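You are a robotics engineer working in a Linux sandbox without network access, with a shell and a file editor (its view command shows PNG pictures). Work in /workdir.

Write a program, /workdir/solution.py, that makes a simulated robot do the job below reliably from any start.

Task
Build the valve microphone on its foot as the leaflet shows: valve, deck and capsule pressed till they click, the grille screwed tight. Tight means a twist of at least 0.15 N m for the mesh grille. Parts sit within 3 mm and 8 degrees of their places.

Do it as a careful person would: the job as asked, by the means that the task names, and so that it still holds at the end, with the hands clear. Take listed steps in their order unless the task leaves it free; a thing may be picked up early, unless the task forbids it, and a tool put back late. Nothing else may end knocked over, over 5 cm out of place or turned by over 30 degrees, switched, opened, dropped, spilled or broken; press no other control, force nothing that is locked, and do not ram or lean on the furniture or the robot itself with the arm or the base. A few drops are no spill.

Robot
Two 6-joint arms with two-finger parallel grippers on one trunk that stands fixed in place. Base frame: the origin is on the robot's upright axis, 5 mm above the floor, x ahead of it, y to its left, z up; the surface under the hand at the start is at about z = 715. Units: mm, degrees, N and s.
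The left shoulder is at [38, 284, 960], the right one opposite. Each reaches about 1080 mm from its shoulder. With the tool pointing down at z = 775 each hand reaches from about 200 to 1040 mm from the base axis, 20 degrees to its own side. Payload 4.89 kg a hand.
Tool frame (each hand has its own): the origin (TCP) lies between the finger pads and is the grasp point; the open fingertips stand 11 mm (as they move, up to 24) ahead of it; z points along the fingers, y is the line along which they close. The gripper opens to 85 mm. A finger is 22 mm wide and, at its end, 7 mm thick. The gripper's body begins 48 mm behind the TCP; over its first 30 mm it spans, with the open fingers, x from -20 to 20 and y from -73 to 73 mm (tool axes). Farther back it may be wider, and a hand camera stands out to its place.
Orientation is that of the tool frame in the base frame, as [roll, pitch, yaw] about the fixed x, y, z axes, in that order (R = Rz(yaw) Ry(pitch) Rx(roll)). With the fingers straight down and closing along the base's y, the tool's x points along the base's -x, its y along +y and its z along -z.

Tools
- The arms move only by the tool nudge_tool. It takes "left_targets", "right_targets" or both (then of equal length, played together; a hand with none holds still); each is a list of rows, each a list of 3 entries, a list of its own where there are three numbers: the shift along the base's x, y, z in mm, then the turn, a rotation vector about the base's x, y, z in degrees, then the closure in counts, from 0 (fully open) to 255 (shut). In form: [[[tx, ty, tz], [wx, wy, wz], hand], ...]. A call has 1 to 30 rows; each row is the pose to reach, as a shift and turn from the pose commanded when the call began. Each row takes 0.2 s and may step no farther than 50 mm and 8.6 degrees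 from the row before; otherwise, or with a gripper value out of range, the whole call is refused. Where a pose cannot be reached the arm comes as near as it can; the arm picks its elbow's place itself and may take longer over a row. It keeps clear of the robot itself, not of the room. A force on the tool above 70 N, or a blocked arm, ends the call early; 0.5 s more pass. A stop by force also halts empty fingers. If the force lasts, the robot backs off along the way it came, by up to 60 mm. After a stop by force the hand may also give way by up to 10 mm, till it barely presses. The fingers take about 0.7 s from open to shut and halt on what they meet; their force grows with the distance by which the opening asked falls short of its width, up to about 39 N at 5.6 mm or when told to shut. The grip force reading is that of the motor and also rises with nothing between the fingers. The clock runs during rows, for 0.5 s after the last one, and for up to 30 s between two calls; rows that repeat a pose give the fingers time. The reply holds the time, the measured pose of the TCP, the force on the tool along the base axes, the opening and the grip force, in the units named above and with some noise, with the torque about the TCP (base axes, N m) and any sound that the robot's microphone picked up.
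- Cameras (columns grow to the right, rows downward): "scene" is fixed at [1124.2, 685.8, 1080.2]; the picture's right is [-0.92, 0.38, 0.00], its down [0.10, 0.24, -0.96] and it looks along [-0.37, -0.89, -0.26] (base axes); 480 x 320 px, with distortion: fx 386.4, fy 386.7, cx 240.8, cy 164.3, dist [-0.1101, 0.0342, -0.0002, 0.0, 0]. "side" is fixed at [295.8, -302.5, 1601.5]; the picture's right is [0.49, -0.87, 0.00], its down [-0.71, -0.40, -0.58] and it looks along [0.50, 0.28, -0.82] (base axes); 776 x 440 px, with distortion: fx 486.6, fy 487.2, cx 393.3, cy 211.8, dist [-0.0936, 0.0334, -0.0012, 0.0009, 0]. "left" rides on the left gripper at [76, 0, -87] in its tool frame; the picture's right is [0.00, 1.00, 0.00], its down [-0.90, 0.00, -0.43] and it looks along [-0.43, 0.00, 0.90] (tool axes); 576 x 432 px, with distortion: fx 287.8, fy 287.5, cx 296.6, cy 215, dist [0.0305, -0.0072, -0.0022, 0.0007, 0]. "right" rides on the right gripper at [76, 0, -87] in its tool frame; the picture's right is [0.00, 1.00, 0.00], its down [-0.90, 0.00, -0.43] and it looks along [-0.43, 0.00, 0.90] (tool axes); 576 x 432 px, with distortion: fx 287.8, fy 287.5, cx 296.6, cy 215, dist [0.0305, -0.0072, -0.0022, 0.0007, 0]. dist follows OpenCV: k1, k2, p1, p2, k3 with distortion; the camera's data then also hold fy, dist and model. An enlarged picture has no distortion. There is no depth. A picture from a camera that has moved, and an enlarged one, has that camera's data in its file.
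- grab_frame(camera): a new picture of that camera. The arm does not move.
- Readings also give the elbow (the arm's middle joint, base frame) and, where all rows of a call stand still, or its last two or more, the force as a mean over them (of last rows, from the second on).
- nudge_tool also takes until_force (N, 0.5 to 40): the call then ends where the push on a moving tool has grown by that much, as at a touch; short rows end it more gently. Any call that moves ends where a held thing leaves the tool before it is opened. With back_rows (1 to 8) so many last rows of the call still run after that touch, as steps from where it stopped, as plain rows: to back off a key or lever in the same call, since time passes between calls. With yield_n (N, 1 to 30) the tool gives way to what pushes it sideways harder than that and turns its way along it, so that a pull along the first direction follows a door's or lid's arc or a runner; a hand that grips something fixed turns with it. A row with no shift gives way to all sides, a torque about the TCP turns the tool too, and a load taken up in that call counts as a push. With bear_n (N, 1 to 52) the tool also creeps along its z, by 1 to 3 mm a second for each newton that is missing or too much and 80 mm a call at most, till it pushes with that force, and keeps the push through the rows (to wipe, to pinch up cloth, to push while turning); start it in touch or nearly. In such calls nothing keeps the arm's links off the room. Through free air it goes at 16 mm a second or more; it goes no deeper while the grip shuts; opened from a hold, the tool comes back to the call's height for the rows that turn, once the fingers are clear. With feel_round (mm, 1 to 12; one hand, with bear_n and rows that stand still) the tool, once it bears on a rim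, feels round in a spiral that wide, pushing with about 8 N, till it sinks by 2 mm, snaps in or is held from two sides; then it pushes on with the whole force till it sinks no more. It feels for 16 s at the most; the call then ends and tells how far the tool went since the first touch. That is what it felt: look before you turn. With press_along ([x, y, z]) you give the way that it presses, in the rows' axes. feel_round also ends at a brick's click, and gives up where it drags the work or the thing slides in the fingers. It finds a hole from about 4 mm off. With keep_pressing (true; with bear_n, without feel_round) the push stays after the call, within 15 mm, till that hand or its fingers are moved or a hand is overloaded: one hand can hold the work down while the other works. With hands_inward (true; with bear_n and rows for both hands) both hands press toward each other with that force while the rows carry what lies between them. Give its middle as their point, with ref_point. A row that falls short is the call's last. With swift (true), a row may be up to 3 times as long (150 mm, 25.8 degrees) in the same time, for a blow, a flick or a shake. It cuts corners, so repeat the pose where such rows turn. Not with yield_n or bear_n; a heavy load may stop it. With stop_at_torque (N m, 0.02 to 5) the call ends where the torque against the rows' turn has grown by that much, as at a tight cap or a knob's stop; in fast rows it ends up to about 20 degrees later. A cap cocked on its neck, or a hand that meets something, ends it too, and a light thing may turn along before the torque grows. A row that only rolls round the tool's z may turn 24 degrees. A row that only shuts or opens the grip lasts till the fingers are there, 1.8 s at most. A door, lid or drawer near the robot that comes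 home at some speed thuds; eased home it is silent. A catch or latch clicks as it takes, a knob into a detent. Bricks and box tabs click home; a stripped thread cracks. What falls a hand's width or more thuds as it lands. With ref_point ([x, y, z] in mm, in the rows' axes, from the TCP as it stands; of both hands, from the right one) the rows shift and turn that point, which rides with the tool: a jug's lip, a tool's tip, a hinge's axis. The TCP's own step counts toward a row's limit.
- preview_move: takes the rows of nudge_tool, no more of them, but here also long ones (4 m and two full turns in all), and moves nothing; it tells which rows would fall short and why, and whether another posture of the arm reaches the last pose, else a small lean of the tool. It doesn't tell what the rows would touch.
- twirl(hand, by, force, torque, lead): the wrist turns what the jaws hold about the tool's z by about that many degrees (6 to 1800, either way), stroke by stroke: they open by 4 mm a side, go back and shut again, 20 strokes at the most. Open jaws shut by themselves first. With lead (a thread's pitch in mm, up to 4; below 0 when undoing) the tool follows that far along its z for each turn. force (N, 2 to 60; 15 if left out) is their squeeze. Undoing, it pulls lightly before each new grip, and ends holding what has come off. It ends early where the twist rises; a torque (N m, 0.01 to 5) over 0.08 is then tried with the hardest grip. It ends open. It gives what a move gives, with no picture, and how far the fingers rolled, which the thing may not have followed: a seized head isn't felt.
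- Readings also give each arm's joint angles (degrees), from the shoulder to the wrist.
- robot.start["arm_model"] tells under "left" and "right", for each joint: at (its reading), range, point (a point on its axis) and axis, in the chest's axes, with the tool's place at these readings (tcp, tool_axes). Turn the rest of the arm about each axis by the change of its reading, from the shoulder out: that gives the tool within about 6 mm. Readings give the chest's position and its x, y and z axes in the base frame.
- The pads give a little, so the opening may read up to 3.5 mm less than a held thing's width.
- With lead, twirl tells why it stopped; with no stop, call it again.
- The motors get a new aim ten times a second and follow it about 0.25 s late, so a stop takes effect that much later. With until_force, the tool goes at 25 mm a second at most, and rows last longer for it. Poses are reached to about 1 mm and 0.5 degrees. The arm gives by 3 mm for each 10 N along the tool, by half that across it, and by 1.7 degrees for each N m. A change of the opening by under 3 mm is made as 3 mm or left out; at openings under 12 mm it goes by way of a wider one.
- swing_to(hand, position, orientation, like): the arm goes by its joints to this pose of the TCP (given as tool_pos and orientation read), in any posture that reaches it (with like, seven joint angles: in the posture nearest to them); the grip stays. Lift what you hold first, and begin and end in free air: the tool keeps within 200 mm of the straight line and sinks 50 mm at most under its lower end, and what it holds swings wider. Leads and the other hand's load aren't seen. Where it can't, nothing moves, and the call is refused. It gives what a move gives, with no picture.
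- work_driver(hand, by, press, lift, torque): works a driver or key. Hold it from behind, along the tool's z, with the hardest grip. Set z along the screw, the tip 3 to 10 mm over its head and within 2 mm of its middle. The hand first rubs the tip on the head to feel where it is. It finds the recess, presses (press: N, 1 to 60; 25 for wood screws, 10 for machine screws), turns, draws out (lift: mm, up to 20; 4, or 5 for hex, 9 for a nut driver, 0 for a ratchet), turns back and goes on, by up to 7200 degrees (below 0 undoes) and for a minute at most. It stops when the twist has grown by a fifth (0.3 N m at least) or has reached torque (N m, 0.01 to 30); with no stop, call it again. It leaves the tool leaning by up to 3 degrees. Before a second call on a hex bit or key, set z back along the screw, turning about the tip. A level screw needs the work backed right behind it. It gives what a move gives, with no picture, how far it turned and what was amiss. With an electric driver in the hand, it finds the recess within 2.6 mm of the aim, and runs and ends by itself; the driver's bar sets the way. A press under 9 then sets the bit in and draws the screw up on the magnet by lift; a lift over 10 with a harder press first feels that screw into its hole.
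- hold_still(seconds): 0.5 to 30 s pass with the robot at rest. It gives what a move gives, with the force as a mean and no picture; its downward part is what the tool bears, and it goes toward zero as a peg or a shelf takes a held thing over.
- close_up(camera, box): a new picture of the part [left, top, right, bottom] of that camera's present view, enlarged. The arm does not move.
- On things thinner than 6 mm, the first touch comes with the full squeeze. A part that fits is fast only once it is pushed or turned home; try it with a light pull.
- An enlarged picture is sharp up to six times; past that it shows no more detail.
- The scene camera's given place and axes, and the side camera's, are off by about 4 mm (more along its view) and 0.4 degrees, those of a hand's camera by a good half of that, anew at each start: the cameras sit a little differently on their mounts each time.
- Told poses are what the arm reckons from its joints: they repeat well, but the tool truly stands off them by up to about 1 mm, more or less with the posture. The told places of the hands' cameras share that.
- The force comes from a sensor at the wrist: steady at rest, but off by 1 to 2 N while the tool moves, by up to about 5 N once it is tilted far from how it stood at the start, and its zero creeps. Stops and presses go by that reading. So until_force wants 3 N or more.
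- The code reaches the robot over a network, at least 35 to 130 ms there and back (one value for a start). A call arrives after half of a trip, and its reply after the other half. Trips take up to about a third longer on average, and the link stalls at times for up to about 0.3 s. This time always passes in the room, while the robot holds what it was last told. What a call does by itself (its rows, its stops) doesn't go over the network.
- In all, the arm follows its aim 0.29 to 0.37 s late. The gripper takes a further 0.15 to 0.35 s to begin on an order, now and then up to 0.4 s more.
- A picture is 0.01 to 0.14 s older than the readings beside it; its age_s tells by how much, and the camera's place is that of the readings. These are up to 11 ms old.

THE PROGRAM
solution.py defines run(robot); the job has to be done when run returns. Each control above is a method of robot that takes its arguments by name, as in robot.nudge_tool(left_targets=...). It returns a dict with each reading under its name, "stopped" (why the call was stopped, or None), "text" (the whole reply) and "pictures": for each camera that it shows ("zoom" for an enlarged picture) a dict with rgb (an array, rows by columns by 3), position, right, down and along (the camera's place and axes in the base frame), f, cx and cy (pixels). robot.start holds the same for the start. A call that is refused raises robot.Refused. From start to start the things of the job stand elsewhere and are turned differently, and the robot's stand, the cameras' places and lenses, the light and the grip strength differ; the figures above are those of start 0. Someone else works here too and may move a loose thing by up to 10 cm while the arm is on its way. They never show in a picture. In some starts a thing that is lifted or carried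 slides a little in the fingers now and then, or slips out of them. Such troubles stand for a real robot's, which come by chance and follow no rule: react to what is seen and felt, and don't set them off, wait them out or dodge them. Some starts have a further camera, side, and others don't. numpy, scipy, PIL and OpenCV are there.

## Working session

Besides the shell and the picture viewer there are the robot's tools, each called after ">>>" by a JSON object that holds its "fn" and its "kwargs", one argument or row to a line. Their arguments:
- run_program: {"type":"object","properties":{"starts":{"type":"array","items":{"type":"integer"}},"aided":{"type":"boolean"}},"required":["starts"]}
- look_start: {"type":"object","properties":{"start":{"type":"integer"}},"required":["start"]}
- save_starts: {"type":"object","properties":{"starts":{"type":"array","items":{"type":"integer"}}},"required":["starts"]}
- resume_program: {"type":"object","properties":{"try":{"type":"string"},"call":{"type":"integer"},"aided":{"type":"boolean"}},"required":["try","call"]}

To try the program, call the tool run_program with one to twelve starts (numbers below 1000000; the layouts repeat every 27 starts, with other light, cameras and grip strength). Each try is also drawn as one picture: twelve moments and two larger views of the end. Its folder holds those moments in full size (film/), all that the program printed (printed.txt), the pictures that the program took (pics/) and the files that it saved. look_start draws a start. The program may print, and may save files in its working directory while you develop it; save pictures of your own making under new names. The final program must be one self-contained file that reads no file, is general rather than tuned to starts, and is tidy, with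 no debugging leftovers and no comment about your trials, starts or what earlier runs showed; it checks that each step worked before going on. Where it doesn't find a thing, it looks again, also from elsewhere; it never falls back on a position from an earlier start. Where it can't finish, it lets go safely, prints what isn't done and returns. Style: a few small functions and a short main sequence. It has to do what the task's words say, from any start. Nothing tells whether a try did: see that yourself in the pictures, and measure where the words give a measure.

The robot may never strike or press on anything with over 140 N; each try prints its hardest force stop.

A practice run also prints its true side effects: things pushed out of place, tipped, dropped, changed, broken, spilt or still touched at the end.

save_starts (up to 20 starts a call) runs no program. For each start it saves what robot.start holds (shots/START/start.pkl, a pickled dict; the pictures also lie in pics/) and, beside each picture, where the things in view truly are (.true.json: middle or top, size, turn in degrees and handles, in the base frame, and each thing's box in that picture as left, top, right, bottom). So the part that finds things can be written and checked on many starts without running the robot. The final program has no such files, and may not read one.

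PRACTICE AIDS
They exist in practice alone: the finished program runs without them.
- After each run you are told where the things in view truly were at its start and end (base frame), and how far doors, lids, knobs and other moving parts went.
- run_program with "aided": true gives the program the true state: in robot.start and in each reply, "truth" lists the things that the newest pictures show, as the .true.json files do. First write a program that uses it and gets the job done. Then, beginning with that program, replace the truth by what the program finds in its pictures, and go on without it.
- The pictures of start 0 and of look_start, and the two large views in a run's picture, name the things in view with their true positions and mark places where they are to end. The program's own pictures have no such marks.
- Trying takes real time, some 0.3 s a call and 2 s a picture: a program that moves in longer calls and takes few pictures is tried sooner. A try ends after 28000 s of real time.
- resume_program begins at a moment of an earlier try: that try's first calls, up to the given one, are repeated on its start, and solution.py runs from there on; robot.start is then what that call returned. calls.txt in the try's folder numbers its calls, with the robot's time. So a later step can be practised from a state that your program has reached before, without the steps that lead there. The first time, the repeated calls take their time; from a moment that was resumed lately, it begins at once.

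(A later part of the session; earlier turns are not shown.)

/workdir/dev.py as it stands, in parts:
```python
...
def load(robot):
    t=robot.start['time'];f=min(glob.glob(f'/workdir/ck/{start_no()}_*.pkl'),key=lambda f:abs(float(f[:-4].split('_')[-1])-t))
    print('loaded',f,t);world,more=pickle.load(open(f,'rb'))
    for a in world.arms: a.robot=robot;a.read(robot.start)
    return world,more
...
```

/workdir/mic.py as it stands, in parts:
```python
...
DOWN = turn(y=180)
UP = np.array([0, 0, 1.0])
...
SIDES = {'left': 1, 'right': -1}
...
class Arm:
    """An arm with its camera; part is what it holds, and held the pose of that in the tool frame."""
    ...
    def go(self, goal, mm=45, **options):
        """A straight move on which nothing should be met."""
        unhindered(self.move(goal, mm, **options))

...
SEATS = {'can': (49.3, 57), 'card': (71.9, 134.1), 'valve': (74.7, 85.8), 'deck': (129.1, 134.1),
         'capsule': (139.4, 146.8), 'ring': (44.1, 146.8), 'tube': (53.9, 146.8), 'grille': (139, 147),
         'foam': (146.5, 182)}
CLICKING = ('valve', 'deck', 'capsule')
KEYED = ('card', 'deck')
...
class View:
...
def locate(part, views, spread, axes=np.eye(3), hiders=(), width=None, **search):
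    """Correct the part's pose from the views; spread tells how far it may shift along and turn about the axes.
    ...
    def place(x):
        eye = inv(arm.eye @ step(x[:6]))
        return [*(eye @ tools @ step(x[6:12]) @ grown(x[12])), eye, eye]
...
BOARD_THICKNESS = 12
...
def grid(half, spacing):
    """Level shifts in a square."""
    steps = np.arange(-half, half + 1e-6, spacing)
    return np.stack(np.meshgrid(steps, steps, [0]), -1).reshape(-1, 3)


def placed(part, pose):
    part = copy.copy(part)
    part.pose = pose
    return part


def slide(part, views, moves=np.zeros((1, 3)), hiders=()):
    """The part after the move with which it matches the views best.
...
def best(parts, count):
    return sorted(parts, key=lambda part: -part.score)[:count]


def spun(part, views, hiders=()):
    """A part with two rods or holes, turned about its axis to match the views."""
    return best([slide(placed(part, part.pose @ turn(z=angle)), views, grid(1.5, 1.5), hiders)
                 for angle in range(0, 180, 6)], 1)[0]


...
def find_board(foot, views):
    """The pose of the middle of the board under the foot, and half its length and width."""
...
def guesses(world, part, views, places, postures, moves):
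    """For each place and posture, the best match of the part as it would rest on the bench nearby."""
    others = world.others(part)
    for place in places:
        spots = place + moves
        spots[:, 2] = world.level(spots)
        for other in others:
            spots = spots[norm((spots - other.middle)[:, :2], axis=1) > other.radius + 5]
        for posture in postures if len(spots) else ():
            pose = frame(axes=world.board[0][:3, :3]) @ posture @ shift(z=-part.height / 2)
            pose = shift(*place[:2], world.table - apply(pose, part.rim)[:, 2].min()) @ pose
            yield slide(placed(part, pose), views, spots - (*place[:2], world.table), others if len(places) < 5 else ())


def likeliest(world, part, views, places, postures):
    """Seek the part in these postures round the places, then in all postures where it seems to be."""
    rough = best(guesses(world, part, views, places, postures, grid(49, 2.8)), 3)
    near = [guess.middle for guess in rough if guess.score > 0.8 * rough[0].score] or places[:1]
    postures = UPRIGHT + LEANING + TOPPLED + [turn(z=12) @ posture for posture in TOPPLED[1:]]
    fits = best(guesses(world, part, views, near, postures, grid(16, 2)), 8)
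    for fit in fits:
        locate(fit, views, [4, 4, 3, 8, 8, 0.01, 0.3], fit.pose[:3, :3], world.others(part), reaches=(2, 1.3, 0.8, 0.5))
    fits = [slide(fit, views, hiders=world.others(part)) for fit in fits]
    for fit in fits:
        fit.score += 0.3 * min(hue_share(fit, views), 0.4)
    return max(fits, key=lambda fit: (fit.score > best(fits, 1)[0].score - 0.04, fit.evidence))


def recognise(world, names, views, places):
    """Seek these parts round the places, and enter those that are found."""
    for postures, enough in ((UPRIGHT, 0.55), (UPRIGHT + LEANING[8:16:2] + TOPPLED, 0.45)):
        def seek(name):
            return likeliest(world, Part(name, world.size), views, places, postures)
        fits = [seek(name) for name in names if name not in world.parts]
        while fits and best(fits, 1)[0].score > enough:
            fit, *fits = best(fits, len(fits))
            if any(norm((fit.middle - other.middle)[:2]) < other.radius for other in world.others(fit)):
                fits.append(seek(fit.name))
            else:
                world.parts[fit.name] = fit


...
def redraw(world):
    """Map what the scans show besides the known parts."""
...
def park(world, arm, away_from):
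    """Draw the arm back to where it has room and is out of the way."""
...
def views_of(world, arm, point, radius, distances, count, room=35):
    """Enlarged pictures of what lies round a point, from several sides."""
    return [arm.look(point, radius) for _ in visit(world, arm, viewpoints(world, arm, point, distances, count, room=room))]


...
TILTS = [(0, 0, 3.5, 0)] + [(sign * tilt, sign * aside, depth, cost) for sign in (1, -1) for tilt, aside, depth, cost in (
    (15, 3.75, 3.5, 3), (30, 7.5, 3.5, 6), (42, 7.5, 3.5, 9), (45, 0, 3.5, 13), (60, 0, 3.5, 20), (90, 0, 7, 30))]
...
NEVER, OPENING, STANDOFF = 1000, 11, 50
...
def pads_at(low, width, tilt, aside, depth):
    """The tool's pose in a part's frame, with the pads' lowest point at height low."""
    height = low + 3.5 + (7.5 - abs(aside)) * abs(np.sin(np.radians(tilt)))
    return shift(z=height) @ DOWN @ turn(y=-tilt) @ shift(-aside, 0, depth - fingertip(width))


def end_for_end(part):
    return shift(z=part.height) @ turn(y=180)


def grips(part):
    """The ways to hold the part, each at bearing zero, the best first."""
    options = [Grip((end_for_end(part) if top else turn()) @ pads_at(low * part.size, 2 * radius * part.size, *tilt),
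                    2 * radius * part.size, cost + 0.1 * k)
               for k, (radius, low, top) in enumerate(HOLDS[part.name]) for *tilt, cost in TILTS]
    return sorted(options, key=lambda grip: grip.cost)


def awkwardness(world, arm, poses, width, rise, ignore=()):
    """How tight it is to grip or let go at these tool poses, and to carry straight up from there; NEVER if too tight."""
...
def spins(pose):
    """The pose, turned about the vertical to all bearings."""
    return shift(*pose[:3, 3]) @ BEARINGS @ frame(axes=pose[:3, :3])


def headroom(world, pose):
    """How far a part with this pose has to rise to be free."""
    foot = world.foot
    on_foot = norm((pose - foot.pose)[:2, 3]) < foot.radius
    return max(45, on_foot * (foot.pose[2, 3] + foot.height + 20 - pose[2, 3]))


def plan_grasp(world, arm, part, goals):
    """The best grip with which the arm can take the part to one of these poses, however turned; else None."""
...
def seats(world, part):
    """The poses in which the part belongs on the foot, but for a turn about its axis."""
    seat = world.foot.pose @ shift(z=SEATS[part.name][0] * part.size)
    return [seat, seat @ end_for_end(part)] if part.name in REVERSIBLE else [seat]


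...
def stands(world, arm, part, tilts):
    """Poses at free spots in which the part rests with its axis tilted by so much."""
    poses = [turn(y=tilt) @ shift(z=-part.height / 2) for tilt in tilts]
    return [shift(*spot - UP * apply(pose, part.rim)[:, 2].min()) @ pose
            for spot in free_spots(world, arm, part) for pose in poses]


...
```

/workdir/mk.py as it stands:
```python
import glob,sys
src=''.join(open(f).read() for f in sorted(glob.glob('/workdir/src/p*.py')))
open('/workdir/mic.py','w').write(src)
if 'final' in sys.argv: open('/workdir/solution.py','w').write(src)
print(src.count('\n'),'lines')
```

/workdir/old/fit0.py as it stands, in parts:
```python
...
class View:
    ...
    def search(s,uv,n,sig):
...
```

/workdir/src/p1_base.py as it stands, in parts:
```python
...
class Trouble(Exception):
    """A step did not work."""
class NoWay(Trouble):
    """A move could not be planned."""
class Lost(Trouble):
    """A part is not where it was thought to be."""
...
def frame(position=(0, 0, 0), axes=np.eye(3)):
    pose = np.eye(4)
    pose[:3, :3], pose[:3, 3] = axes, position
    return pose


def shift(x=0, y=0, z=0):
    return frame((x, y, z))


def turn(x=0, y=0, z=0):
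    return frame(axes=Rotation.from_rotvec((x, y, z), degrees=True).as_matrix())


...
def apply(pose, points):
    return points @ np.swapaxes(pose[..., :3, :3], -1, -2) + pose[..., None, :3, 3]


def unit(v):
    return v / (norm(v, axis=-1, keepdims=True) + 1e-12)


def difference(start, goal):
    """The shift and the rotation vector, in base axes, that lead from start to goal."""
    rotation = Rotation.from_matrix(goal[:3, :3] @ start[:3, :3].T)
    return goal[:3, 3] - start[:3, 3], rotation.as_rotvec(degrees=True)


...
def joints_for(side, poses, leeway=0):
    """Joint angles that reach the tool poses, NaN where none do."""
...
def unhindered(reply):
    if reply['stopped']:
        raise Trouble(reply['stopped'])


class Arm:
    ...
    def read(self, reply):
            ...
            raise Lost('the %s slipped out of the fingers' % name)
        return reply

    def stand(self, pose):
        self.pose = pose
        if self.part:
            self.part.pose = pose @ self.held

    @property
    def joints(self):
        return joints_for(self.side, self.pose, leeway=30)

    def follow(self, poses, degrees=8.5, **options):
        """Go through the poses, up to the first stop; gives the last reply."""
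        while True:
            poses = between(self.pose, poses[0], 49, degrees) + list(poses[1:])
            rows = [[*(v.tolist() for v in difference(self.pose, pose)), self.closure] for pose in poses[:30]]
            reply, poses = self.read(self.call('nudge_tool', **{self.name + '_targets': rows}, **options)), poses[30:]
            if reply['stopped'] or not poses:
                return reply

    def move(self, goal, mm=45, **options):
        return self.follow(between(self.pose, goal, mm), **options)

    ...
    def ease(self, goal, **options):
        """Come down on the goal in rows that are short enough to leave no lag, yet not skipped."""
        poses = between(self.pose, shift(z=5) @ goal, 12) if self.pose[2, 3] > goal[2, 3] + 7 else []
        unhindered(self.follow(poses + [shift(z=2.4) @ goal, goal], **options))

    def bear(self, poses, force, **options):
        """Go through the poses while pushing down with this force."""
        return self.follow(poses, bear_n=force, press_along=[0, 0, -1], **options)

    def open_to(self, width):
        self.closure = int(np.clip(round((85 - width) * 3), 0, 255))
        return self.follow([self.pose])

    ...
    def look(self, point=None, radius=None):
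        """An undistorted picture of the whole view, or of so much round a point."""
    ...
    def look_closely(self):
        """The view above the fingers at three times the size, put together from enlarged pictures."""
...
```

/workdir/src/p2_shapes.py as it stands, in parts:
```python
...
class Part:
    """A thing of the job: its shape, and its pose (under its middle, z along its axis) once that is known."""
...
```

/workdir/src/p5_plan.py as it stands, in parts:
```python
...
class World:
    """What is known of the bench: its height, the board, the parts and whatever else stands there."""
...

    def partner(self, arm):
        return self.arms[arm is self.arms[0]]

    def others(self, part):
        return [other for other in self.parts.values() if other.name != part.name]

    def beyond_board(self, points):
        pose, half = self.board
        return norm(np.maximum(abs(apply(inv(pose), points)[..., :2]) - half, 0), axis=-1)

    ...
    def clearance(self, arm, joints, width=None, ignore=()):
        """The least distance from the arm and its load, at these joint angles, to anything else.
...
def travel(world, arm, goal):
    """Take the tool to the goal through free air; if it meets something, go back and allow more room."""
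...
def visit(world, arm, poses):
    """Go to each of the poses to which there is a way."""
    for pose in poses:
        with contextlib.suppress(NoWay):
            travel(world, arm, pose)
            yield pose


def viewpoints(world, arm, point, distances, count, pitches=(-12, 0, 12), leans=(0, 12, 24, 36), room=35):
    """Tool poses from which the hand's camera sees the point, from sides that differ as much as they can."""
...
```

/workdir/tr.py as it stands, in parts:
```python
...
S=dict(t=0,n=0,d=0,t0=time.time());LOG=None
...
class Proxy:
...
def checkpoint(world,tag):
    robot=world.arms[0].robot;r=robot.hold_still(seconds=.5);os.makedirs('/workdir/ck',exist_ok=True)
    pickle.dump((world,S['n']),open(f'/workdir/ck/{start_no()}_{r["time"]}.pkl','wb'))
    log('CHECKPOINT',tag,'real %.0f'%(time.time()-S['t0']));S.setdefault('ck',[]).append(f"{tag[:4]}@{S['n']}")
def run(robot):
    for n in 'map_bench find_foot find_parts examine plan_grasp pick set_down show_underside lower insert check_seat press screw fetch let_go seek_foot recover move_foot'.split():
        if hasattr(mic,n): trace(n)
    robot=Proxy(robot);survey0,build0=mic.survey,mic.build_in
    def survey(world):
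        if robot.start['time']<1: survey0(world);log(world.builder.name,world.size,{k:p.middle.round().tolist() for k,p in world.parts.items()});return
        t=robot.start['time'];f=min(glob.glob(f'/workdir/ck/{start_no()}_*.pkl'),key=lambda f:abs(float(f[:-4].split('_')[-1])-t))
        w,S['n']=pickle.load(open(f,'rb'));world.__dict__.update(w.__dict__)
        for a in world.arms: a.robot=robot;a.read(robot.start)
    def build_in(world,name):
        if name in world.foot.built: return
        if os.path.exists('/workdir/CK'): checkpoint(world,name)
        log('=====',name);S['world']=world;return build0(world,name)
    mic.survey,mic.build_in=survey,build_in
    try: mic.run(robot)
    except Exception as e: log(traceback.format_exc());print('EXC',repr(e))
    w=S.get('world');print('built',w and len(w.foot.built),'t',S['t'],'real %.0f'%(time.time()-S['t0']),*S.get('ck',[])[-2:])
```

```bash
cd /workdir && cat > ed.py <<'EOF'
def sub(f,a,b):
    f='/workdir/src/'+[x for x in __import__('os').listdir('/workdir/src') if x.startswith(f)][0] if len(f)<4 else f
    s=open(f).read();assert s.count(a)==1,(f,s.count(a),a);open(f,'w').write(s.replace(a,b))
def put(f,name,text):
    "replace a top-level def or class by text"
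    import re
    f='/workdir/src/'+[x for x in __import__('os').listdir('/workdir/src') if x.startswith(f)][0]
    s=open(f).read();m=re.search(r'^(def|class) %s\b.*?(?=\n\n\n|\Z)'%name,s,re.S|re.M);assert m,name
    rest=s[m.end():]
    open(f,'w').write((s[:m.start()]+text.strip('\n')+(rest or '\n')) if text else s[:m.start()]+rest[3:] if rest else s[:m.start()-2])
EOF
python3 - <<'EOF'
from ed import *
sub('p6','''        spots[:, 2] = world.level(spots)
        for other in others:
            spots = spots[norm((spots - other.middle)[:, :2], axis=1) > other.radius + 5]
''','''        spots[:, 2] = world.level(spots) + 14 * (norm((spots - foot.middle)[:, :2], axis=1) < foot.radius)
        for other in others:
            spots = spots[norm((spots - other.middle)[:, :2], axis=1) > (25 if other is foot else other.radius + 5)]
''')
sub('p6','''as it would rest on the bench nearby."""
    others = world.others(part)
''','''as it would rest nearby."""
    foot, others = world.foot, world.others(part)
''')
sub('p6','''    fits = best(guesses(world, part, views, near, postures, grid(16, 2)), 8)
''','''    fits = best(guesses(world, part, views, near, postures, grid(16, 2)), 8)
    if part.name == world.to_do[0]:
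        fits.append(slide(placed(part, seats(world, part)[0]), views, np.outer(np.arange(0, 100, 1.5), UP), [world.foot]))
''')
sub('p6','''            if any(norm((fit.middle - other.middle)[:2]) < other.radius for other in world.others(fit)):
''','''            if any(norm((fit.middle - other.middle)[:2]) < other.radius for other in world.others(fit)[1:]):
''')
sub('p5','''    def partner(self, arm):
''','''    @property
    def to_do(self):
        return list(SEATS)[len(self.foot.built) if self.parts else 0:]

    def partner(self, arm):
''')
sub('p5','''    def others(self, part):
''','''    def others(self, part):
        """The other parts, beginning with the foot."""
''')
put('p7','find_parts','''
def seek_foot(world, arm):
    """Find the foot again after it has been moved."""
    foot, hiders = world.foot, [arm.part] if arm.part else []
    views = views_of(world, arm, foot.middle, 190, [400], 3)
    moves = grid(130, 2.6)
    moves[:, 2] = world.level(foot.middle + moves) - foot.pose[2, 3]
    foot = spun(slide(foot, views, moves), views)
    views = views_of(world, arm, foot.middle, foot.reach + 10, (290, 340), 3)
    locate(foot, views, [5, 5, 2, 0.01, 0.01, 3, 0.01], width=arm.width, slack=8, reaches=(2, 1))
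    foot = spun(foot, views)
    if locate(foot, views, [2, 2, 1, 0.01, 0.01, 3, 0.01], width=arm.width) < 0.45:
        raise Trouble('the foot was not found again')
    world.parts['foot'] = foot


def find_parts(world, wanted, near=None):
    """Seek the wanted parts near a point, then over the board, then farther round."""
    foot, builder, views = world.foot, world.builder, []
    middle = world.board[0] if world.board else foot.pose
    rounds = [(builder, [(-140, 0, 0), (150, 0, 0)], 3, 200),
              (builder, [(-260, -150, 0), (-260, 150, 0), (280, 150, 0), (280, -150, 0)], 2, 400),
              (world.partner(builder), [(-200, 0, 0), (200, 0, 0)], 3, 400)]
    if near is not None:
        rounds.insert(0, (builder, apply(inv(middle), near[None]) * (1, 1, 0), 3, None))
    for arm, spots, count, margin in rounds:
        park(world, world.partner(arm), foot.middle)
        for spot in apply(middle, np.array(spots)):
            views += [arm.look_closely() for _ in visit(world, arm, viewpoints(world, arm, spot, [400], count))]
        if world.board is None:
            world.board, world.table = find_board(foot, views), foot.pose[2, 3] - BOARD_THICKNESS
        if margin:
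            names, places = world.to_do + ['holder'], foot.pose[:3, 3] + grid(600, 100)
            places = places[world.beyond_board(places) < margin]
        else:
            names, places = wanted, near + grid(100, 100)
        known = {name: world.parts.pop(name) for name in names if name in world.parts}
        recognise(world, names, views, places)
        missing = [name for name in wanted if name not in world.parts]
        world.parts.update({name: part for name, part in known.items() if name not in world.parts})
        if not missing:
            break
    redraw(world)
    return not missing
''')
EOF
cat > src/p9_job.py <<'EOF'


# ---------------------------------------------------------------- handling the parts

def examine(world, arm, part):
    """Measure a loose part from close by; gives it as it is, and the views."""
    others = world.others(part)
    arm.open_to(85)
    views = (views_of(world, arm, part.middle, part.reach + 14, (200, 260), 2, 20)
             or views_of(world, arm, part.middle, part.reach + 14, (330, 400), 2, 20))
    fits = [copy.copy(part)] + [placed(part, part.pose @ end_for_end(part))] * (part.name in ('can', 'deck'))
    for fit in fits:
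        fit.support = locate(fit, views, [4, 4, 3, 3, 3, 0.01, 1], fit.pose[:3, :3], others, 85, slack=9,
                             reaches=(1.3, 0.8, 0.5, 0.3, 0.2))
    part = max((slide(fit, views, hiders=others) for fit in fits), key=lambda fit: fit.evidence)
    if part.support < 0.45:
        raise Lost('the %s is not where it was' % part.name)
    if part.name == 'card':
        part = keyed(part, views, others)
    elif not part.spin_known:
        up = part.pose[2, :3]
        part.pose = part.pose @ turn(z=np.degrees(np.arctan2(up[1], up[0])))
    world.parts[part.name] = part
    return part, views


def keyed(part, views, hiders=()):
    """The part, turned so that its two holes lie as the views show them."""
    part = spun(part, views, hiders)
    locate(part, views, [0.5, 0.5, 0.5, 0.5, 0.5, 4, 0.01], part.pose[:3, :3], hiders)
    part.spin_known = True
    return part


def pick(world, arm, part, grip, views):
    """Take the part with this grip, after a last look, and lift it."""
    arm.opening = min(grip.width + OPENING, 85)
    arm.open_to(arm.opening)
    travel(world, arm, part.pose @ grip.pose @ shift(z=-STANDOFF))
    last, others = arm.look(part.middle, part.reach + 10), world.others(part)
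    spread = [1, 1, 1, 0.5, 0.5, 2 if part.name == 'card' else 0.01, 0.7]
    if locate(copy.copy(part), [last], spread, part.pose[:3, :3], others, arm.width, slack=2) < 0.4:
        raise Lost('the %s has been moved' % part.name)
    locate(part, views + [last], spread, part.pose[:3, :3], others, arm.width)
    arm.go(part.pose @ grip.pose @ shift(z=-25), until_force=8)
    arm.go(part.pose @ grip.pose, mm=2.5, until_force=6)
    held = inv(arm.pose) @ part.pose
    held[1, 3] -= apply(held, grip.pose[None, :3, 3] * UP)[0, 1]
    arm.open_to(grip.width - 5 if part.name == 'foam' else 0)
    if abs(arm.width + 2 - grip.width) > 4.5:
        raise Lost('the fingers missed the %s' % part.name)
    arm.part, arm.held, arm.gripped = part, held, held
    lift(world, arm)
    arm.clicks = 0
    check_hold(arm)


def lift(world, arm):
    """Raise the held part till it is free; let go if it sticks."""
    name = arm.part.name
    if arm.move(shift(z=headroom(world, arm.part.pose)) @ arm.pose, mm=5, until_force=6)['stopped']:
        let_go(arm)
        raise Lost('the %s does not come free' % name)


def check_hold(arm):
    """See how the part now sits between the fingers."""
    part = arm.part
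    views = [arm.look(part.middle, part.reach + 9)]
    across, axis = arm.pose[:3, 1], part.pose[:3, 2]
    axes = Rotation.from_matrix(np.c_[np.cross(across, axis), across, axis]).as_matrix()
    spin = 3 if part.name == 'card' else 0.01
    firm, slid = (placed(part, arm.pose @ arm.gripped) for _ in range(2))
    firm.support = locate(firm, views, [0.5, 0.5, 0.6, 0.3, 1, spin, 0.7], axes, width=arm.width, slack=1.5)
    slid.support = locate(slid, views, [1.5, 0.5, 5, 0.5, 6, spin, 0.7], axes, width=arm.width, slack=9,
                          reaches=(2, 1.3, 0.8, 0.5, 0.3, 0.2))
    fit = slid if slid.support > firm.support + 0.1 else firm
    if fit.support < 0.4 and part.name != 'foam':
        raise Lost('the %s does not sit in the fingers as it should' % part.name)
    part.pose, arm.held = fit.pose, inv(arm.pose) @ fit.pose
    if fit is slid:
        arm.gripped = arm.held


def let_go(arm):
    """Open the fingers a little and draw them back."""
    arm.part = None
    arm.open_to(arm.opening)
    arm.go(arm.pose @ shift(z=-STANDOFF), mm=15)


def best_turn(world, arm, goals):
    """Of these poses for the held part, the one with the most room for the arm."""
    rise = headroom(world, goals[0])
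    poses = np.array(goals) @ inv(arm.held)
    costs = awkwardness(world, arm, poses, arm.width + 2, rise)
    if costs.min() >= NEVER:
        raise NoWay('the %s cannot be put there with this grip' % arm.part.name)
    return goals[np.argmin(costs + 0.2 * norm(poses[:, :3, 0] - arm.pose[:3, 0], axis=1))]


def set_down(world, arm):
    """Put the held part on a free spot: upright if the grip allows, else on its side."""
    part = arm.part
    across = arm.held[1, :3]
    level = turn(z=-np.degrees(np.arctan2(-across[0], across[1])))
    for tilts in ((0,), (90, -90), (180,)):
        with contextlib.suppress(NoWay):
            goal = best_turn(world, arm, [pose @ level for stand in stands(world, arm, part, tilts) for pose in spins(stand)])
            travel(world, arm, shift(z=45) @ goal @ inv(arm.held))
            arm.move(shift(z=-8) @ goal @ inv(arm.held), mm=3, until_force=4)
            return let_go(arm)
    raise NoWay('there is no place to put the %s down' % part.name)


def show_underside(world, arm):
    """Let the other hand's camera find the holes under the held deck."""
    viewer, deck = world.partner(arm), arm.part
    poses = [frame((x, 30 * arm.side + y, world.table + z)) @ turn(z=-yaw * arm.side) @ turn(y=-tilt) @ DOWN
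             for z in (230, 280) for y in (0, 100) for x in (560, 480) for yaw, tilt in ((90, 60), (70, 70))]
    poses = [pose for pose in poses if world.clearance(arm, joints_for(arm.side, pose[None]))[0] > 30]
    for _ in visit(world, arm, poses):
        spots = viewpoints(world, viewer, deck.middle, (260, 310), 999, (50, 60, 70, 80), (0,), 25)
        spots.sort(key=lambda pose: unit((pose @ viewer.eye)[:3, 3] - deck.middle) @ deck.pose[:3, 2])
        for _ in visit(world, viewer, spots[:6:2]):
            views, fit = [viewer.look(deck.middle, deck.reach + 14)], copy.copy(deck)
            if locate(fit, views, [4, 4, 4, 1, 1, 0.01, 0.5], fit.pose[:3, :3], slack=9) > 0.35:
                spin = turn(z=difference(deck.pose, keyed(fit, views).pose)[1] @ deck.pose[:3, 2])
                arm.held, arm.gripped, deck.spin_known = arm.held @ spin, arm.gripped @ spin, True
                return park(world, viewer, world.foot.middle)
        park(world, viewer, world.foot.middle)
    raise Trouble('the holes under the deck were not seen')


def fetch(world, name):
    """End with the part in the building hand, held so that it can be built in; turn or pass it over if need be."""
    builder, helper = world.builder, world.partner(world.builder)
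    for _ in range(4):
        for arm in (builder, helper):
            park(world, world.partner(arm), world.foot.middle)
            part = world.parts[name]
            if not plan_grasp(world, arm, part, stands(world, arm, part, (0, 90, -90))):
                continue
            part, views = examine(world, arm, part)
            grip = plan_grasp(world, arm, part, seats(world, part)) if arm is builder else None
            if grip:
                return pick(world, arm, part, grip, views)
            grip = (plan_grasp(world, arm, part, stands(world, arm, part, (0,)))
                    or plan_grasp(world, arm, part, stands(world, arm, part, (90, -90))))
            if grip:
                pick(world, arm, part, grip, views)
                set_down(world, arm)
                break
        else:
            break
    raise Lost('the %s cannot be gripped where it seems to be' % name)


# ---------------------------------------------------------------- building

# How far above its seat a part may stand before it is pressed or screwed home.
PROUD = collections.defaultdict(lambda: 2.5, grille=6.5, foam=25)
CLICK_FORCES, FOAM_FORCES = (12, 20, 28, 36, 44, 52, 52), (4, 6)
TIGHT = 0.28


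def check_foot(world, arm):
    """Measure the foot from where the hand stands; tells whether it is still in its place."""
    foot = copy.copy(world.foot)
    foot.pose = shift(z=world.level(foot.middle[None])[0] - foot.pose[2, 3]) @ foot.pose
    views = [arm.look(foot.pose[:3, 3] + UP * 0.45 * foot.height, 0.9 * foot.reach)]
    there = locate(foot, views, [2, 2, 0.5, 0.01, 0.01, 2, 0.01], hiders=[arm.part], width=arm.width, slack=6,
                   reaches=(1.3, 0.8, 0.5, 0.3, 0.2)) > 0.45
    if there:
        world.parts['foot'] = foot
    return there


def lower(world, arm):
    """Bring the held part over its seat and down; tells whether it got there."""
    name = arm.part.name
    height, guided = np.array(SEATS[name]) * world.size
    goals = [pose for seat in seats(world, arm.part) for pose in spins(seat)[::12 if name in KEYED else 1]]
    seat = inv(world.foot.pose) @ best_turn(world, arm, goals)

    def tool(above):
        return world.foot.pose @ shift(z=above) @ seat @ inv(arm.held)
    travel(world, arm, tool(world.foot.height - height + 20))
    for above in sorted({world.foot.height + 12, guided + 6}, reverse=True):
        arm.ease(tool(above - height), until_force=5)
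        check_hold(arm)
        if not check_foot(world, arm):
            lift(world, arm)
            seek_foot(world, arm)
            return False
    arm.go(tool(guided - height + 3))
    arm.move(tool(-5), mm=2.5, until_force=4)
    for feel in (0, 0, 1.5, 3):
        if arm.pose[2, 3] > tool(PROUD[name])[2, 3]:
            if feel:
                arm.bear([arm.pose] * 3, 9, feel_round=feel)
            arm.move(shift(z=tool(-9)[2, 3] - arm.pose[2, 3]) @ arm.pose, mm=2.5, until_force=9)
    if arm.pose[2, 3] > tool(PROUD[name])[2, 3]:
        lift(world, arm)
        return False
    return True


def insert(world, arm):
    """Put the held part on the foot and let go of it."""
    part = arm.part
    if not any(lower(world, arm) for _ in range(3)):
        raise Trouble('the %s does not go into its place' % part.name)
    let_go(arm)
    check_seat(world, arm, part)


def above_seat(world, part):
    """How far above its seat the part stands; NEVER unless it is upright on the foot's axis."""
    offsets = [inv(seat @ shift(z=part.height / 2)) @ part.pose @ shift(z=part.height / 2) for seat in seats(world, part)]
    return min(abs(o[2, 3]) if norm(o[:2, 3]) < 3 and o[2, 2] > 0.99 else NEVER for o in offsets)


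def check_seat(world, arm, part):
    """Look at a part on the foot; gives how far it stands above its seat."""
    views = [arm.look(part.middle, part.reach + 15)]
    if locate(part, views, [0.5, 0.5, 3, 0.5, 0.5, 0.01, 0.2], hiders=[world.foot], width=arm.width, slack=5) < 0.4:
        raise Lost('the %s is not on the foot' % part.name)
    return above_seat(world, part)


def press(world, arm, part, forces):
    """Push on the part's top with the shut fingers, harder and harder, till it clicks."""
    axis = frame((*world.foot.pose[:2, 3], part.pose[2, 3]), world.foot.pose[:3, :3])
    options = [(cost + extra, pose) for *tilt, cost in TILTS[:5]
               for poses in [spins(axis) @ pads_at(part.height + 2, 0, *tilt)]
               for pose, extra in zip(poses, awkwardness(world, arm, poses, 0, 40, [part.name])
                                      + 0.2 * norm(poses[:, :3, 0] - arm.pose[:3, 0], axis=1))]
    cost, goal = min(options, key=lambda option: option[0])
    if cost >= NEVER:
        raise NoWay('there is no room to press the %s' % part.name)
    arm.open_to(0)
    travel(world, arm, shift(z=25) @ goal)
    zero = arm.force
    arm.move(shift(z=-12) @ goal, mm=2.5, until_force=4)
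    for force in forces:
        if not arm.clicks:
            arm.bear([shift(*0.12 * (arm.force - zero)[:2]) @ arm.pose] * 8, force)
    arm.go(shift(z=35) @ goal, mm=10)
    arm.open_to(60)


def plan_stroke(world, arm, grille):
    """The grip's width, and the tool poses of as long a clockwise stroke on the grille as the arm can make."""
    axis = frame(grille.pose[:3, 3], world.foot.pose[:3, :3])
    for grip in grips(grille):
        poses = axis @ np.array([turn(z=-angle) for angle in range(0, 600, 8)]) @ grip.pose
        free = awkwardness(world, arm, poses, grip.width, 5, [grille.name]) < 15
        runs = [[pose for pose, _ in run] for usable, run in itertools.groupby(zip(poses, free), lambda pair: pair[1])
                if usable]
        if runs and len(max(runs, key=len)) > 7:
            return grip.width, max(runs, key=len)[:30]
    raise NoWay('there is no room to turn the grille')


def screw(world, arm, grille):
    """Run the grille down stroke by stroke; then tighten it, bearing down so that the foot does not turn along."""
    width, stroke = plan_stroke(world, arm, grille)
    arm.opening = width + OPENING
    arm.open_to(arm.opening)
    travel(world, arm, stroke[0] @ shift(z=-STANDOFF))
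    arm.go(stroke[0], mm=5, until_force=6)
    snug, push = False, 9
    for _ in range(400 // len(stroke)):
        zero = arm.torque[2]
        arm.open_to(0)
        if abs(arm.width + 2 - width) > 4.5:
            raise Lost('the fingers missed the grille')
        if snug:
            for pose in stroke[1:]:
                unhindered(arm.bear([pose] * 3, push))
                if arm.torque[2] - zero > TIGHT:
                    return let_go(arm)
            snug, push = False, min(push + 4, 20)
        else:
            snug = arm.bear(stroke[1:], 3, stop_at_torque=0.08)['stopped']
        reached = np.argmin([norm(difference(arm.pose, pose)[1]) for pose in stroke])
        arm.open_to(arm.opening)
        unhindered(arm.follow(stroke[reached::-1]))
    raise Trouble('the grille does not get tight')


def build_in(world, name):
    """Do one step of the leaflet."""
    arm = world.builder
    if name not in world.parts:
        raise Lost('the %s has not been found' % name)
    if above_seat(world, world.parts[name]) > PROUD[name]:
        fetch(world, name)
        if name == 'deck':
            show_underside(world, arm)
        insert(world, arm)
    part = world.parts[name]
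    if name in CLICKING and not arm.clicks:
        press(world, arm, part, CLICK_FORCES)
        if not arm.clicks:
            raise Trouble('the %s did not click' % name)
    elif name == 'foam':
        press(world, arm, part, FOAM_FORCES)
    elif name == 'grille':
        screw(world, arm, part)
    if check_seat(world, arm, part) > 2.5 and name not in CLICKING:
        raise Trouble('the %s is not down on its seat' % name)
    world.parts['foot'] = Part('foot', world.size, world.foot.pose, (*world.foot.built, world.parts.pop(name).name))


# ---------------------------------------------------------------- the job

def empty_hands(world):
    """Put down what a hand still holds, and open it."""
    for arm in world.arms:
        if arm.part:
            lift(world, arm)
            set_down(world, arm)
        elif arm.closure:
            let_go(arm)
        arm.open_to(85)


def insist(world, task, *names):
    """Do a task; after a mishap, free the hands, seek what was lost and begin again."""
    mishap = None
    for _ in range(8):
        try:
            if mishap:
                empty_hands(world)
            if isinstance(mishap, Lost):
                near = [world.parts[name].middle for name in names if name in world.parts]
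                if not find_parts(world, names, *near):
                    raise Lost('the %s is nowhere to be seen' % names)
            return task(world, *names)
        except Trouble as trouble:
            print('Mishap:', trouble)
            mishap = trouble
    raise mishap


def withdraw(world):
    empty_hands(world)
    for arm in world.arms if world.parts else ():
        park(world, arm, world.foot.middle)


def run(robot):
    world = World([Arm(robot, name) for name in SIDES])
    try:
        insist(world, survey)
        for name in SEATS:
            insist(world, build_in, name)
    except Trouble as trouble:
        print('Stopped, because %s. Not built in: %s.' % (trouble, ', '.join(world.to_do)))
    with contextlib.suppress(Trouble):
        insist(world, withdraw)
EOF
python3 mk.py && python3 - <<'EOF'
from ed import *
sub('/workdir/tr.py',"for a in world.arms: a.robot=robot;a.read(robot.start)","for a in world.arms: a.robot=robot;a.__dict__.setdefault('opening',85);a.read(robot.start)")
sub('/workdir/tr.py',"        if os.path.exists('/workdir/CK'): checkpoint(world,name)","        if os.path.exists('/workdir/CK') and S.get('name')!=name: checkpoint(world,name)\n        S['name']=name")
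sub('/workdir/tr.py',"let_go seek_foot recover move_foot","let_go seek_foot empty_hands move_foot")
EOF
cat solution.py
```

```text
1570 lines
import sys;sys.path.insert(0,'/workdir')
from tr import run
```

>>> {"fn": "resume_program", "kwargs": {
  "try": "024_start3",
  "call": 358
}}

```text
start 3: the program ran to its end; ended at 567 s after 0 calls; force stops 0; side effects: none; picture: runs/025_start3/film.png
truly, at the start (base frame, mm): transformer can middle [679.0, -178.0, 737.0], turned -49.0 degrees; round circuit card middle [740.0, 140.0, 738.0], turned 80.0 degrees; trim ring middle [591.0, 90.0, 743.0], turned -126.0 degrees; body tube middle [506.0, -44.0, 769.0], turned 90.0 degrees; foam windscreen middle [664.0, -79.0, 764.0], turned 154.0 degrees; miniature valve middle [874.0, 36.0, 761.0], turned -174.0 degrees; capsule deck middle [945.0, 78.0, 747.0], turned 35.0 degrees; microphone capsule middle [888.0, -99.0, 748.0], turned -89.0 degrees; mesh grille middle [509.0, 50.0, 751.0], turned 100.0 degrees; coiled lead middle [423.0, -408.0, 1135.0], turned -84.0 degrees; yellow duster middle [468.0, -193.0, 743.0], its own corners [[375.0, -204.0, 726.0], [477.0, -178.0, 726.0], [571.0, -248.0, 726.0], [394.0, -267.0, 726.0]], 30% lying open; microphone foot middle [766.0, 24.0, 807.0], turned -174.0 degrees
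truly, at the end (base frame, mm): transformer can middle [767.0, 25.0, 801.0], turned 11.0 degrees; round circuit card middle [767.0, 25.0, 820.0], turned 6.0 degrees; trim ring middle [767.0, 24.0, 788.0], turned -145.0 degrees; body tube middle [767.0, 24.0, 837.0], turned 89.0 degrees; foam windscreen middle [664.0, -79.0, 764.0], turned 154.0 degrees; miniature valve middle [767.0, 25.0, 839.0], turned -97.0 degrees; capsule deck middle [767.0, 25.0, 880.0], turned 5.0 degrees; microphone capsule middle [767.0, 25.0, 892.0], turned -47.0 degrees; mesh grille middle [509.0, 50.0, 751.0], turned 100.0 degrees; coiled lead middle [423.0, -408.0, 1135.0], turned -84.0 degrees; microphone foot middle [767.0, 25.0, 807.0], turned -174.0 degrees; microphone job board middle [769.0, -2.0, 731.0], turned -174.0 degrees; capsule holder middle [886.0, -67.0, 743.0], turned -174.0 degrees; microphone leaflet middle [852.0, -329.0, 858.0], turned -175.0 degrees; yellow duster middle [468.0, -193.0, 743.0], its own corners [[375.0, -204.0, 726.0], [477.0, -178.0, 726.0], [571.0, -248.0, 726.0], [394.0, -267.0, 726.0]], 30% lying open
EXC KeyError('left')
built None t 0 real 571
```

```bash
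cd /workdir && python3 - <<'EOF'
from ed import *
sub('/workdir/tr.py',"    robot=Proxy(robot);survey0","    if robot.start['time']>1: robot.start['pictures']=pickle.load(open('/workdir/shots/1/start.pkl','rb'))['pictures']\n    robot=Proxy(robot);survey0")
EOF
ls shots/1
```

```text
pics
start.pkl
```

>>> {"fn": "resume_program", "kwargs": {
  "try": "024_start3",
  "call": 358
}}

```text
start 3: the program ran to its end; ended at 934 s after 199 calls; force stops 0; side effects: none; picture: runs/026_start3/film.png
truly, at the start (base frame, mm): transformer can middle [679.0, -178.0, 737.0], turned -49.0 degrees; round circuit card middle [740.0, 140.0, 738.0], turned 80.0 degrees; trim ring middle [591.0, 90.0, 743.0], turned -126.0 degrees; body tube middle [506.0, -44.0, 769.0], turned 90.0 degrees; foam windscreen middle [664.0, -79.0, 764.0], turned 154.0 degrees; miniature valve middle [874.0, 36.0, 761.0], turned -174.0 degrees; capsule deck middle [945.0, 78.0, 747.0], turned 35.0 degrees; microphone capsule middle [888.0, -99.0, 748.0], turned -89.0 degrees; mesh grille middle [509.0, 50.0, 751.0], turned 100.0 degrees; coiled lead middle [423.0, -408.0, 1135.0], turned -84.0 degrees; yellow duster middle [468.0, -193.0, 743.0], its own corners [[375.0, -204.0, 726.0], [477.0, -178.0, 726.0], [571.0, -248.0, 726.0], [394.0, -267.0, 726.0]], 30% lying open; microphone foot middle [766.0, 24.0, 807.0], turned -174.0 degrees
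truly, at the end (base frame, mm): trim ring middle [767.0, 24.0, 788.0], turned -150.0 degrees; body tube middle [767.0, 24.0, 837.0], turned 84.0 degrees; foam windscreen middle [767.0, 25.0, 923.0], turned 161.0 degrees; capsule deck middle [766.0, 25.0, 880.0], turned 0.0 degrees; microphone capsule middle [766.0, 25.0, 892.0], turned -52.0 degrees; mesh grille middle [766.0, 25.0, 907.0], turned -41.0 degrees; coiled lead middle [423.0, -408.0, 1135.0], turned -84.0 degrees
Mishap: the foam slipped out of the fingers
Mishap: the foam is not down on its seat
Mishap: the foam is not down on its seat
Mishap: the foam is not down on its seat
Mishap: the foam is not down on its seat
Mishap: the foam is not down on its seat
Mishap: the foam is not down on its seat
Mishap: the foam is not down on its seat
Stopped, because the foam is not down on its seat. Not built in: foam.
built 8 t 933.7 real 497 gril@359 foam@421
```

```bash
cd /workdir && cat > lg.sh <<'EOF'
#!/bin/bash
# compact log: lg.sh run from to
awk -v a=${2:-0} -v b=${3:-99999} '$1>=a && $1<=b' runs/$1/log.txt | grep -v -E 'plan_grasp|let_go|fetch' | sed -E "s/ +/ /g; s/stopped in row ([0-9]+) \((left|right) hand\):/r\1/; s/the force on th.*//; s/'//g; s/until_force/uf/; s/\[ /[/g; s/ \]/]/g; s/, /,/g" | cut -c1-${W:-170}
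EOF
chmod +x lg.sh; ./lg.sh 026_start3 0 500
```

```text
 359 568.0 CHECKPOINT grille real 2
 359 568.0 ===== grille
 359 568.0 = grip(tilt 0 cost 5)
 359 568.0 examine left grille
 364 578.1 fit#2 examine grille 2 0.71 [-0.27 -0.05 -0.27] [0.2 0.03 0.] sw -0.11
 364 578.1 = grip(tilt 0 cost 5)
 364 578.1 pick left grille grip(tilt 0 cost 5)
 368 589.3 fit#3 pick grille 1 0.72 [0.16 -0.05 0.03] [0.08 -0.01 -0.] sw -0.14
 368 589.3 fit#5 pick grille 3 0.71 [0.04 -0.03 0.1] [0.01 0.01 -0.] sw -0.17
 373 598.6 fit#6 check_hold grille 1 0.66 [-0.11 0.01 -0.19] [0.02 0.03 -0.] sw -0.26
 373 598.6 fit#7 check_hold grille 1 0.66 [-0.04 0.01 -0.28] [0.02 0.03 -0.] sw -0.17
 373 598.6 insert left
 373 598.6 lower left
 376 602.9 fit#8 check_hold grille 1 0.73 [-0.09 0.01 -0.19] [0.01 0.07 -0.] sw -0.29
 376 602.9 fit#9 check_hold grille 1 0.73 [0. 0.02 -0.31] [0.01 0.07 -0.] sw -0.17
 377 602.9 fit#10 check_foot foot 1 0.70 [-0.22 -0.03 -0.56] [0. 0.01 0.13] sw -0.00
 379 604.8 fit#11 check_hold grille 1 0.73 [-0.09 0.02 -0.2] [0.08 0.08 -0.] sw -0.30
 379 604.8 fit#12 check_hold grille 1 0.73 [0.01 0.02 -0.33] [0.08 0.08 -0.] sw -0.17
 380 604.8 fit#13 check_foot foot 1 0.79 [0.19 -0.13 -0.04] [0.01 0. -0.15] sw -0.00
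 382 607.7 > l {uf: 4} [767.3,24.4,921.1] F [0.1,0.5,1.1] M [-0.1,-0.02,0.03] w 49.5 r6 
 382 607.7 = 1.00
 383 609.0 > l {} [767.3,24.5,921.1] F [0.0,0.4,0.6] M [-0.07,-0.01,0.03] w 61.5 heard: snap
 384 610.5 check_seat left grille
 385 610.5 fit#14 check_seat grille 1 0.83 [-0.26 0.08 0.38] [-0.19 -0.19 -0.] sw -0.18
 385 610.5 = 3.48
 385 610.5 screw left grille
 391 633.7 > l {bear_n: 3,stop_at_torque: 0.08} [766.9,24.1,921.1] F [2.5,-1.3,2.8] M [-0.02,-0.06,0.01] w 49.2 
 395 651.1 > l {bear_n: 3,stop_at_torque: 0.08} [767.1,24.0,920.4] F [0.2,-0.7,4.0] M [-0.02,0.02,0.01] w 50.0 
 399 668.5 > l {bear_n: 3,stop_at_torque: 0.08} [766.9,24.8,921.7] F [-0.4,-0.4,1.5] M [0.04,-0.09,0.03] w 50.0 
 403 685.9 > l {bear_n: 3,stop_at_torque: 0.08} [767.1,24.2,920.6] F [-0.1,0.1,3.4] M [-0.01,-0.07,0.02] w 49.2 
 407 703.7 > l {bear_n: 3,stop_at_torque: 0.08} [767.2,24.5,921.5] F [-1.3,0.8,3.4] M [-0.15,-0.28,0.01] w 49.2 
 411 715.7 > l {bear_n: 3,stop_at_torque: 0.08} [767.1,24.3,922.3] F [0.0,0.1,1.1] M [-0.02,-0.06,-0.13] w 50.0 r7 the torque grew by the amount asked; the commanded pose
 415 722.2 > l {bear_n: 9} [767.4,24.3,921.7] F [-2.2,1.3,9.7] M [-0.14,-0.1,0.14] w 49.2 
 416 723.5 > l {bear_n: 9} [767.3,24.4,921.7] F [1.3,-0.8,8.8] M [-0.13,0.04,0.18] w 49.2 
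 417 724.8 > l {bear_n: 9} [766.4,24.5,921.7] F [1.3,-1.1,9.7] M [-0.04,0.18,0.79] w 49.2 heard: pop
 418 726.5 > l {} [766.4,24.5,921.7] F [0.3,0.6,0.8] M [-0.08,0.03,0.0] w 62.0 heard: snap
 419 728.0 check_seat left grille
 420 728.0 fit#15 check_seat grille 1 0.80 [-0.62 -0.08 -3.64] [0.2 0.07 0.] sw -0.24
 420 728.0 = 0.16
 421 729.4 CHECKPOINT foam real 223
 421 729.4 ===== foam
 421 729.4 = grip(tilt 0 cost 5)
 421 729.4 examine left foam
 426 741.9 fit#17 examine foam 2 0.88 [-0. -0.37 0.48] [0.04 -0.13 -0.] sw -0.31
 426 741.9 = grip(tilt 0 cost 7)
 426 741.9 pick left foam grip(tilt 0 cost 7)
 429 748.0 fit#18 pick foam 1 0.83 [0.01 0.08 -0.06] [-0.05 -0. 0.] sw -0.36
 429 748.0 fit#20 pick foam 3 0.86 [0. 0.03 -0.04] [-0. -0.01 0.] sw -0.32
 434 756.3 fit#21 check_hold foam 1 0.52 [-0.44 -1.44 -1.15] [-0.18 0.15 0.] sw -1.28
 434 756.3 fit#22 check_hold foam 1 0.61 [2.38 -0.3 -11.55] [0.93 -3.2 0.] sw -0.98
 434 756.3 insert left
 434 756.3 lower left
 437 760.5 fit#23 check_hold foam 1 0.52 [-0.42 -1.41 -1.1] [-0.18 0.2 0.] sw -1.24
 437 760.5 fit#24 check_hold foam 1 0.59 [2.03 -0.43 -11.23] [1.26 -3.95 0.] sw -0.91
 438 760.5 fit#25 check_foot foot 1 0.73 [-0.36 -0.32 -0.51] [-0.01 -0. -0.18] sw -0.00
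 440 762.2 fit#26 check_hold foam 1 0.53 [-0.42 -1.45 -1.13] [-0.28 0.32 0.] sw -1.26
 440 762.2 fit#27 check_hold foam 1 0.61 [2.35 -0.31 -11.83] [0.96 -3.53 0.] sw -0.98
 441 762.2 fit#28 check_foot foot 1 0.73 [0.05 0.06 -0.7] [-0. -0.01 0.07] sw -0.00
 443 765.4 > l {uf: 4} [767.0,25.1,959.8] F [-0.1,-1.0,0.8] M [-0.02,0.02,-0.01] w 56.8 r5 the held thing left the tool; the commanded pose is now the measured one
 443 765.4 !! Lost the foam slipped out of the fingers
 443 765.4 empty_hands
 447 770.3 find_parts
 472 785.9 = 1.00
 472 785.9 ===== foam
 472 785.9 press left foam
 475 796.9 > l {uf: 4} [766.7,23.8,973.8] F [-0.7,0.1,1.2] M [-0.02,-0.12,-0.02] w 0.0 r14 the force on t
 476 799.2 > l {bear_n: 4} [766.6,23.7,972.6] F [-1.0,0.1,2.9] M [-0.02,-0.14,-0.03] w 0.0 
 477 801.5 > l {bear_n: 6} [766.4,23.9,971.1] F [-1.1,0.2,4.8] M [-0.01,-0.12,-0.02] w 0.0 
 479 804.9 check_seat left foam
 480 804.9 fit#29 check_seat foam 1 0.90 [-0.09 -0.03 -0.1] [-0.05 0.09 -0.] sw -0.14
 480 804.9 = 6.62
 480 804.9 empty_hands
 484 810.0 ===== foam
 484 810.0 press left foam
 487 816.8 > l {uf: 4} [766.8,23.4,973.5] F [-0.7,-0.4,1.7] M [0.04,-0.09,0.0] w 0.0 r14 the force on t
 488 819.0 > l {bear_n: 4} [766.6,23.0,972.7] F [-0.2,-0.7,2.9] M [0.04,-0.03,0.0] w 0.0 
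 489 821.3 > l {bear_n: 6} [766.3,23.0,971.1] F [-0.1,-0.2,4.5] M [-0.02,-0.02,0.0] w 0.0 
 491 824.7 check_seat left foam
 492 824.7 fit#30 check_seat foam 1 0.89 [0.38 0.16 -0.02] [0.01 -0. -0.] sw -0.12
 492 824.7 = 6.60
 492 824.7 empty_hands
 496 829.8 ===== foam
 496 829.8 press left foam
 499 836.6 > l {uf: 4} [767.4,23.8,973.6] F [-0.5,-0.2,1.3] M [0.01,-0.06,0.01] w 0.0 r14 the force on t
 500 838.9 > l {bear_n: 4} [766.6,23.9,972.4] F [-0.2,0.1,3.1] M [-0.07,-0.05,0.0] w 0.0 
```

```bash
cd /workdir && sed -n '380,386p;408,420p' runs/026_start3/calls.txt | cut -c1-220; grep -h -o "heard:.*" runs/0*/printed.txt runs/0*/log.txt | sort | uniq -c; grep -n -i -E "heard|torque|M " runs/015_start15/printed.txt | cut -c1-200 | tail -50
```

```text
380 605.0 s close_up
381 606.0 s nudge_tool
382 607.7 s nudge_tool
383 609.0 s nudge_tool
384 610.5 s nudge_tool
385 610.5 s close_up
386 611.6 s nudge_tool
408 705.0 s nudge_tool
409 711.7 s nudge_tool
410 713.8 s nudge_tool
411 715.7 s nudge_tool
412 717.0 s nudge_tool
413 718.8 s nudge_tool
414 721.0 s nudge_tool
415 722.2 s nudge_tool
416 723.5 s nudge_tool
417 724.8 s nudge_tool
418 726.5 s nudge_tool
419 728.0 s nudge_tool
420 728.1 s close_up
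      2 heard: pop
      6 heard: snap
      6 heard: snap']
```

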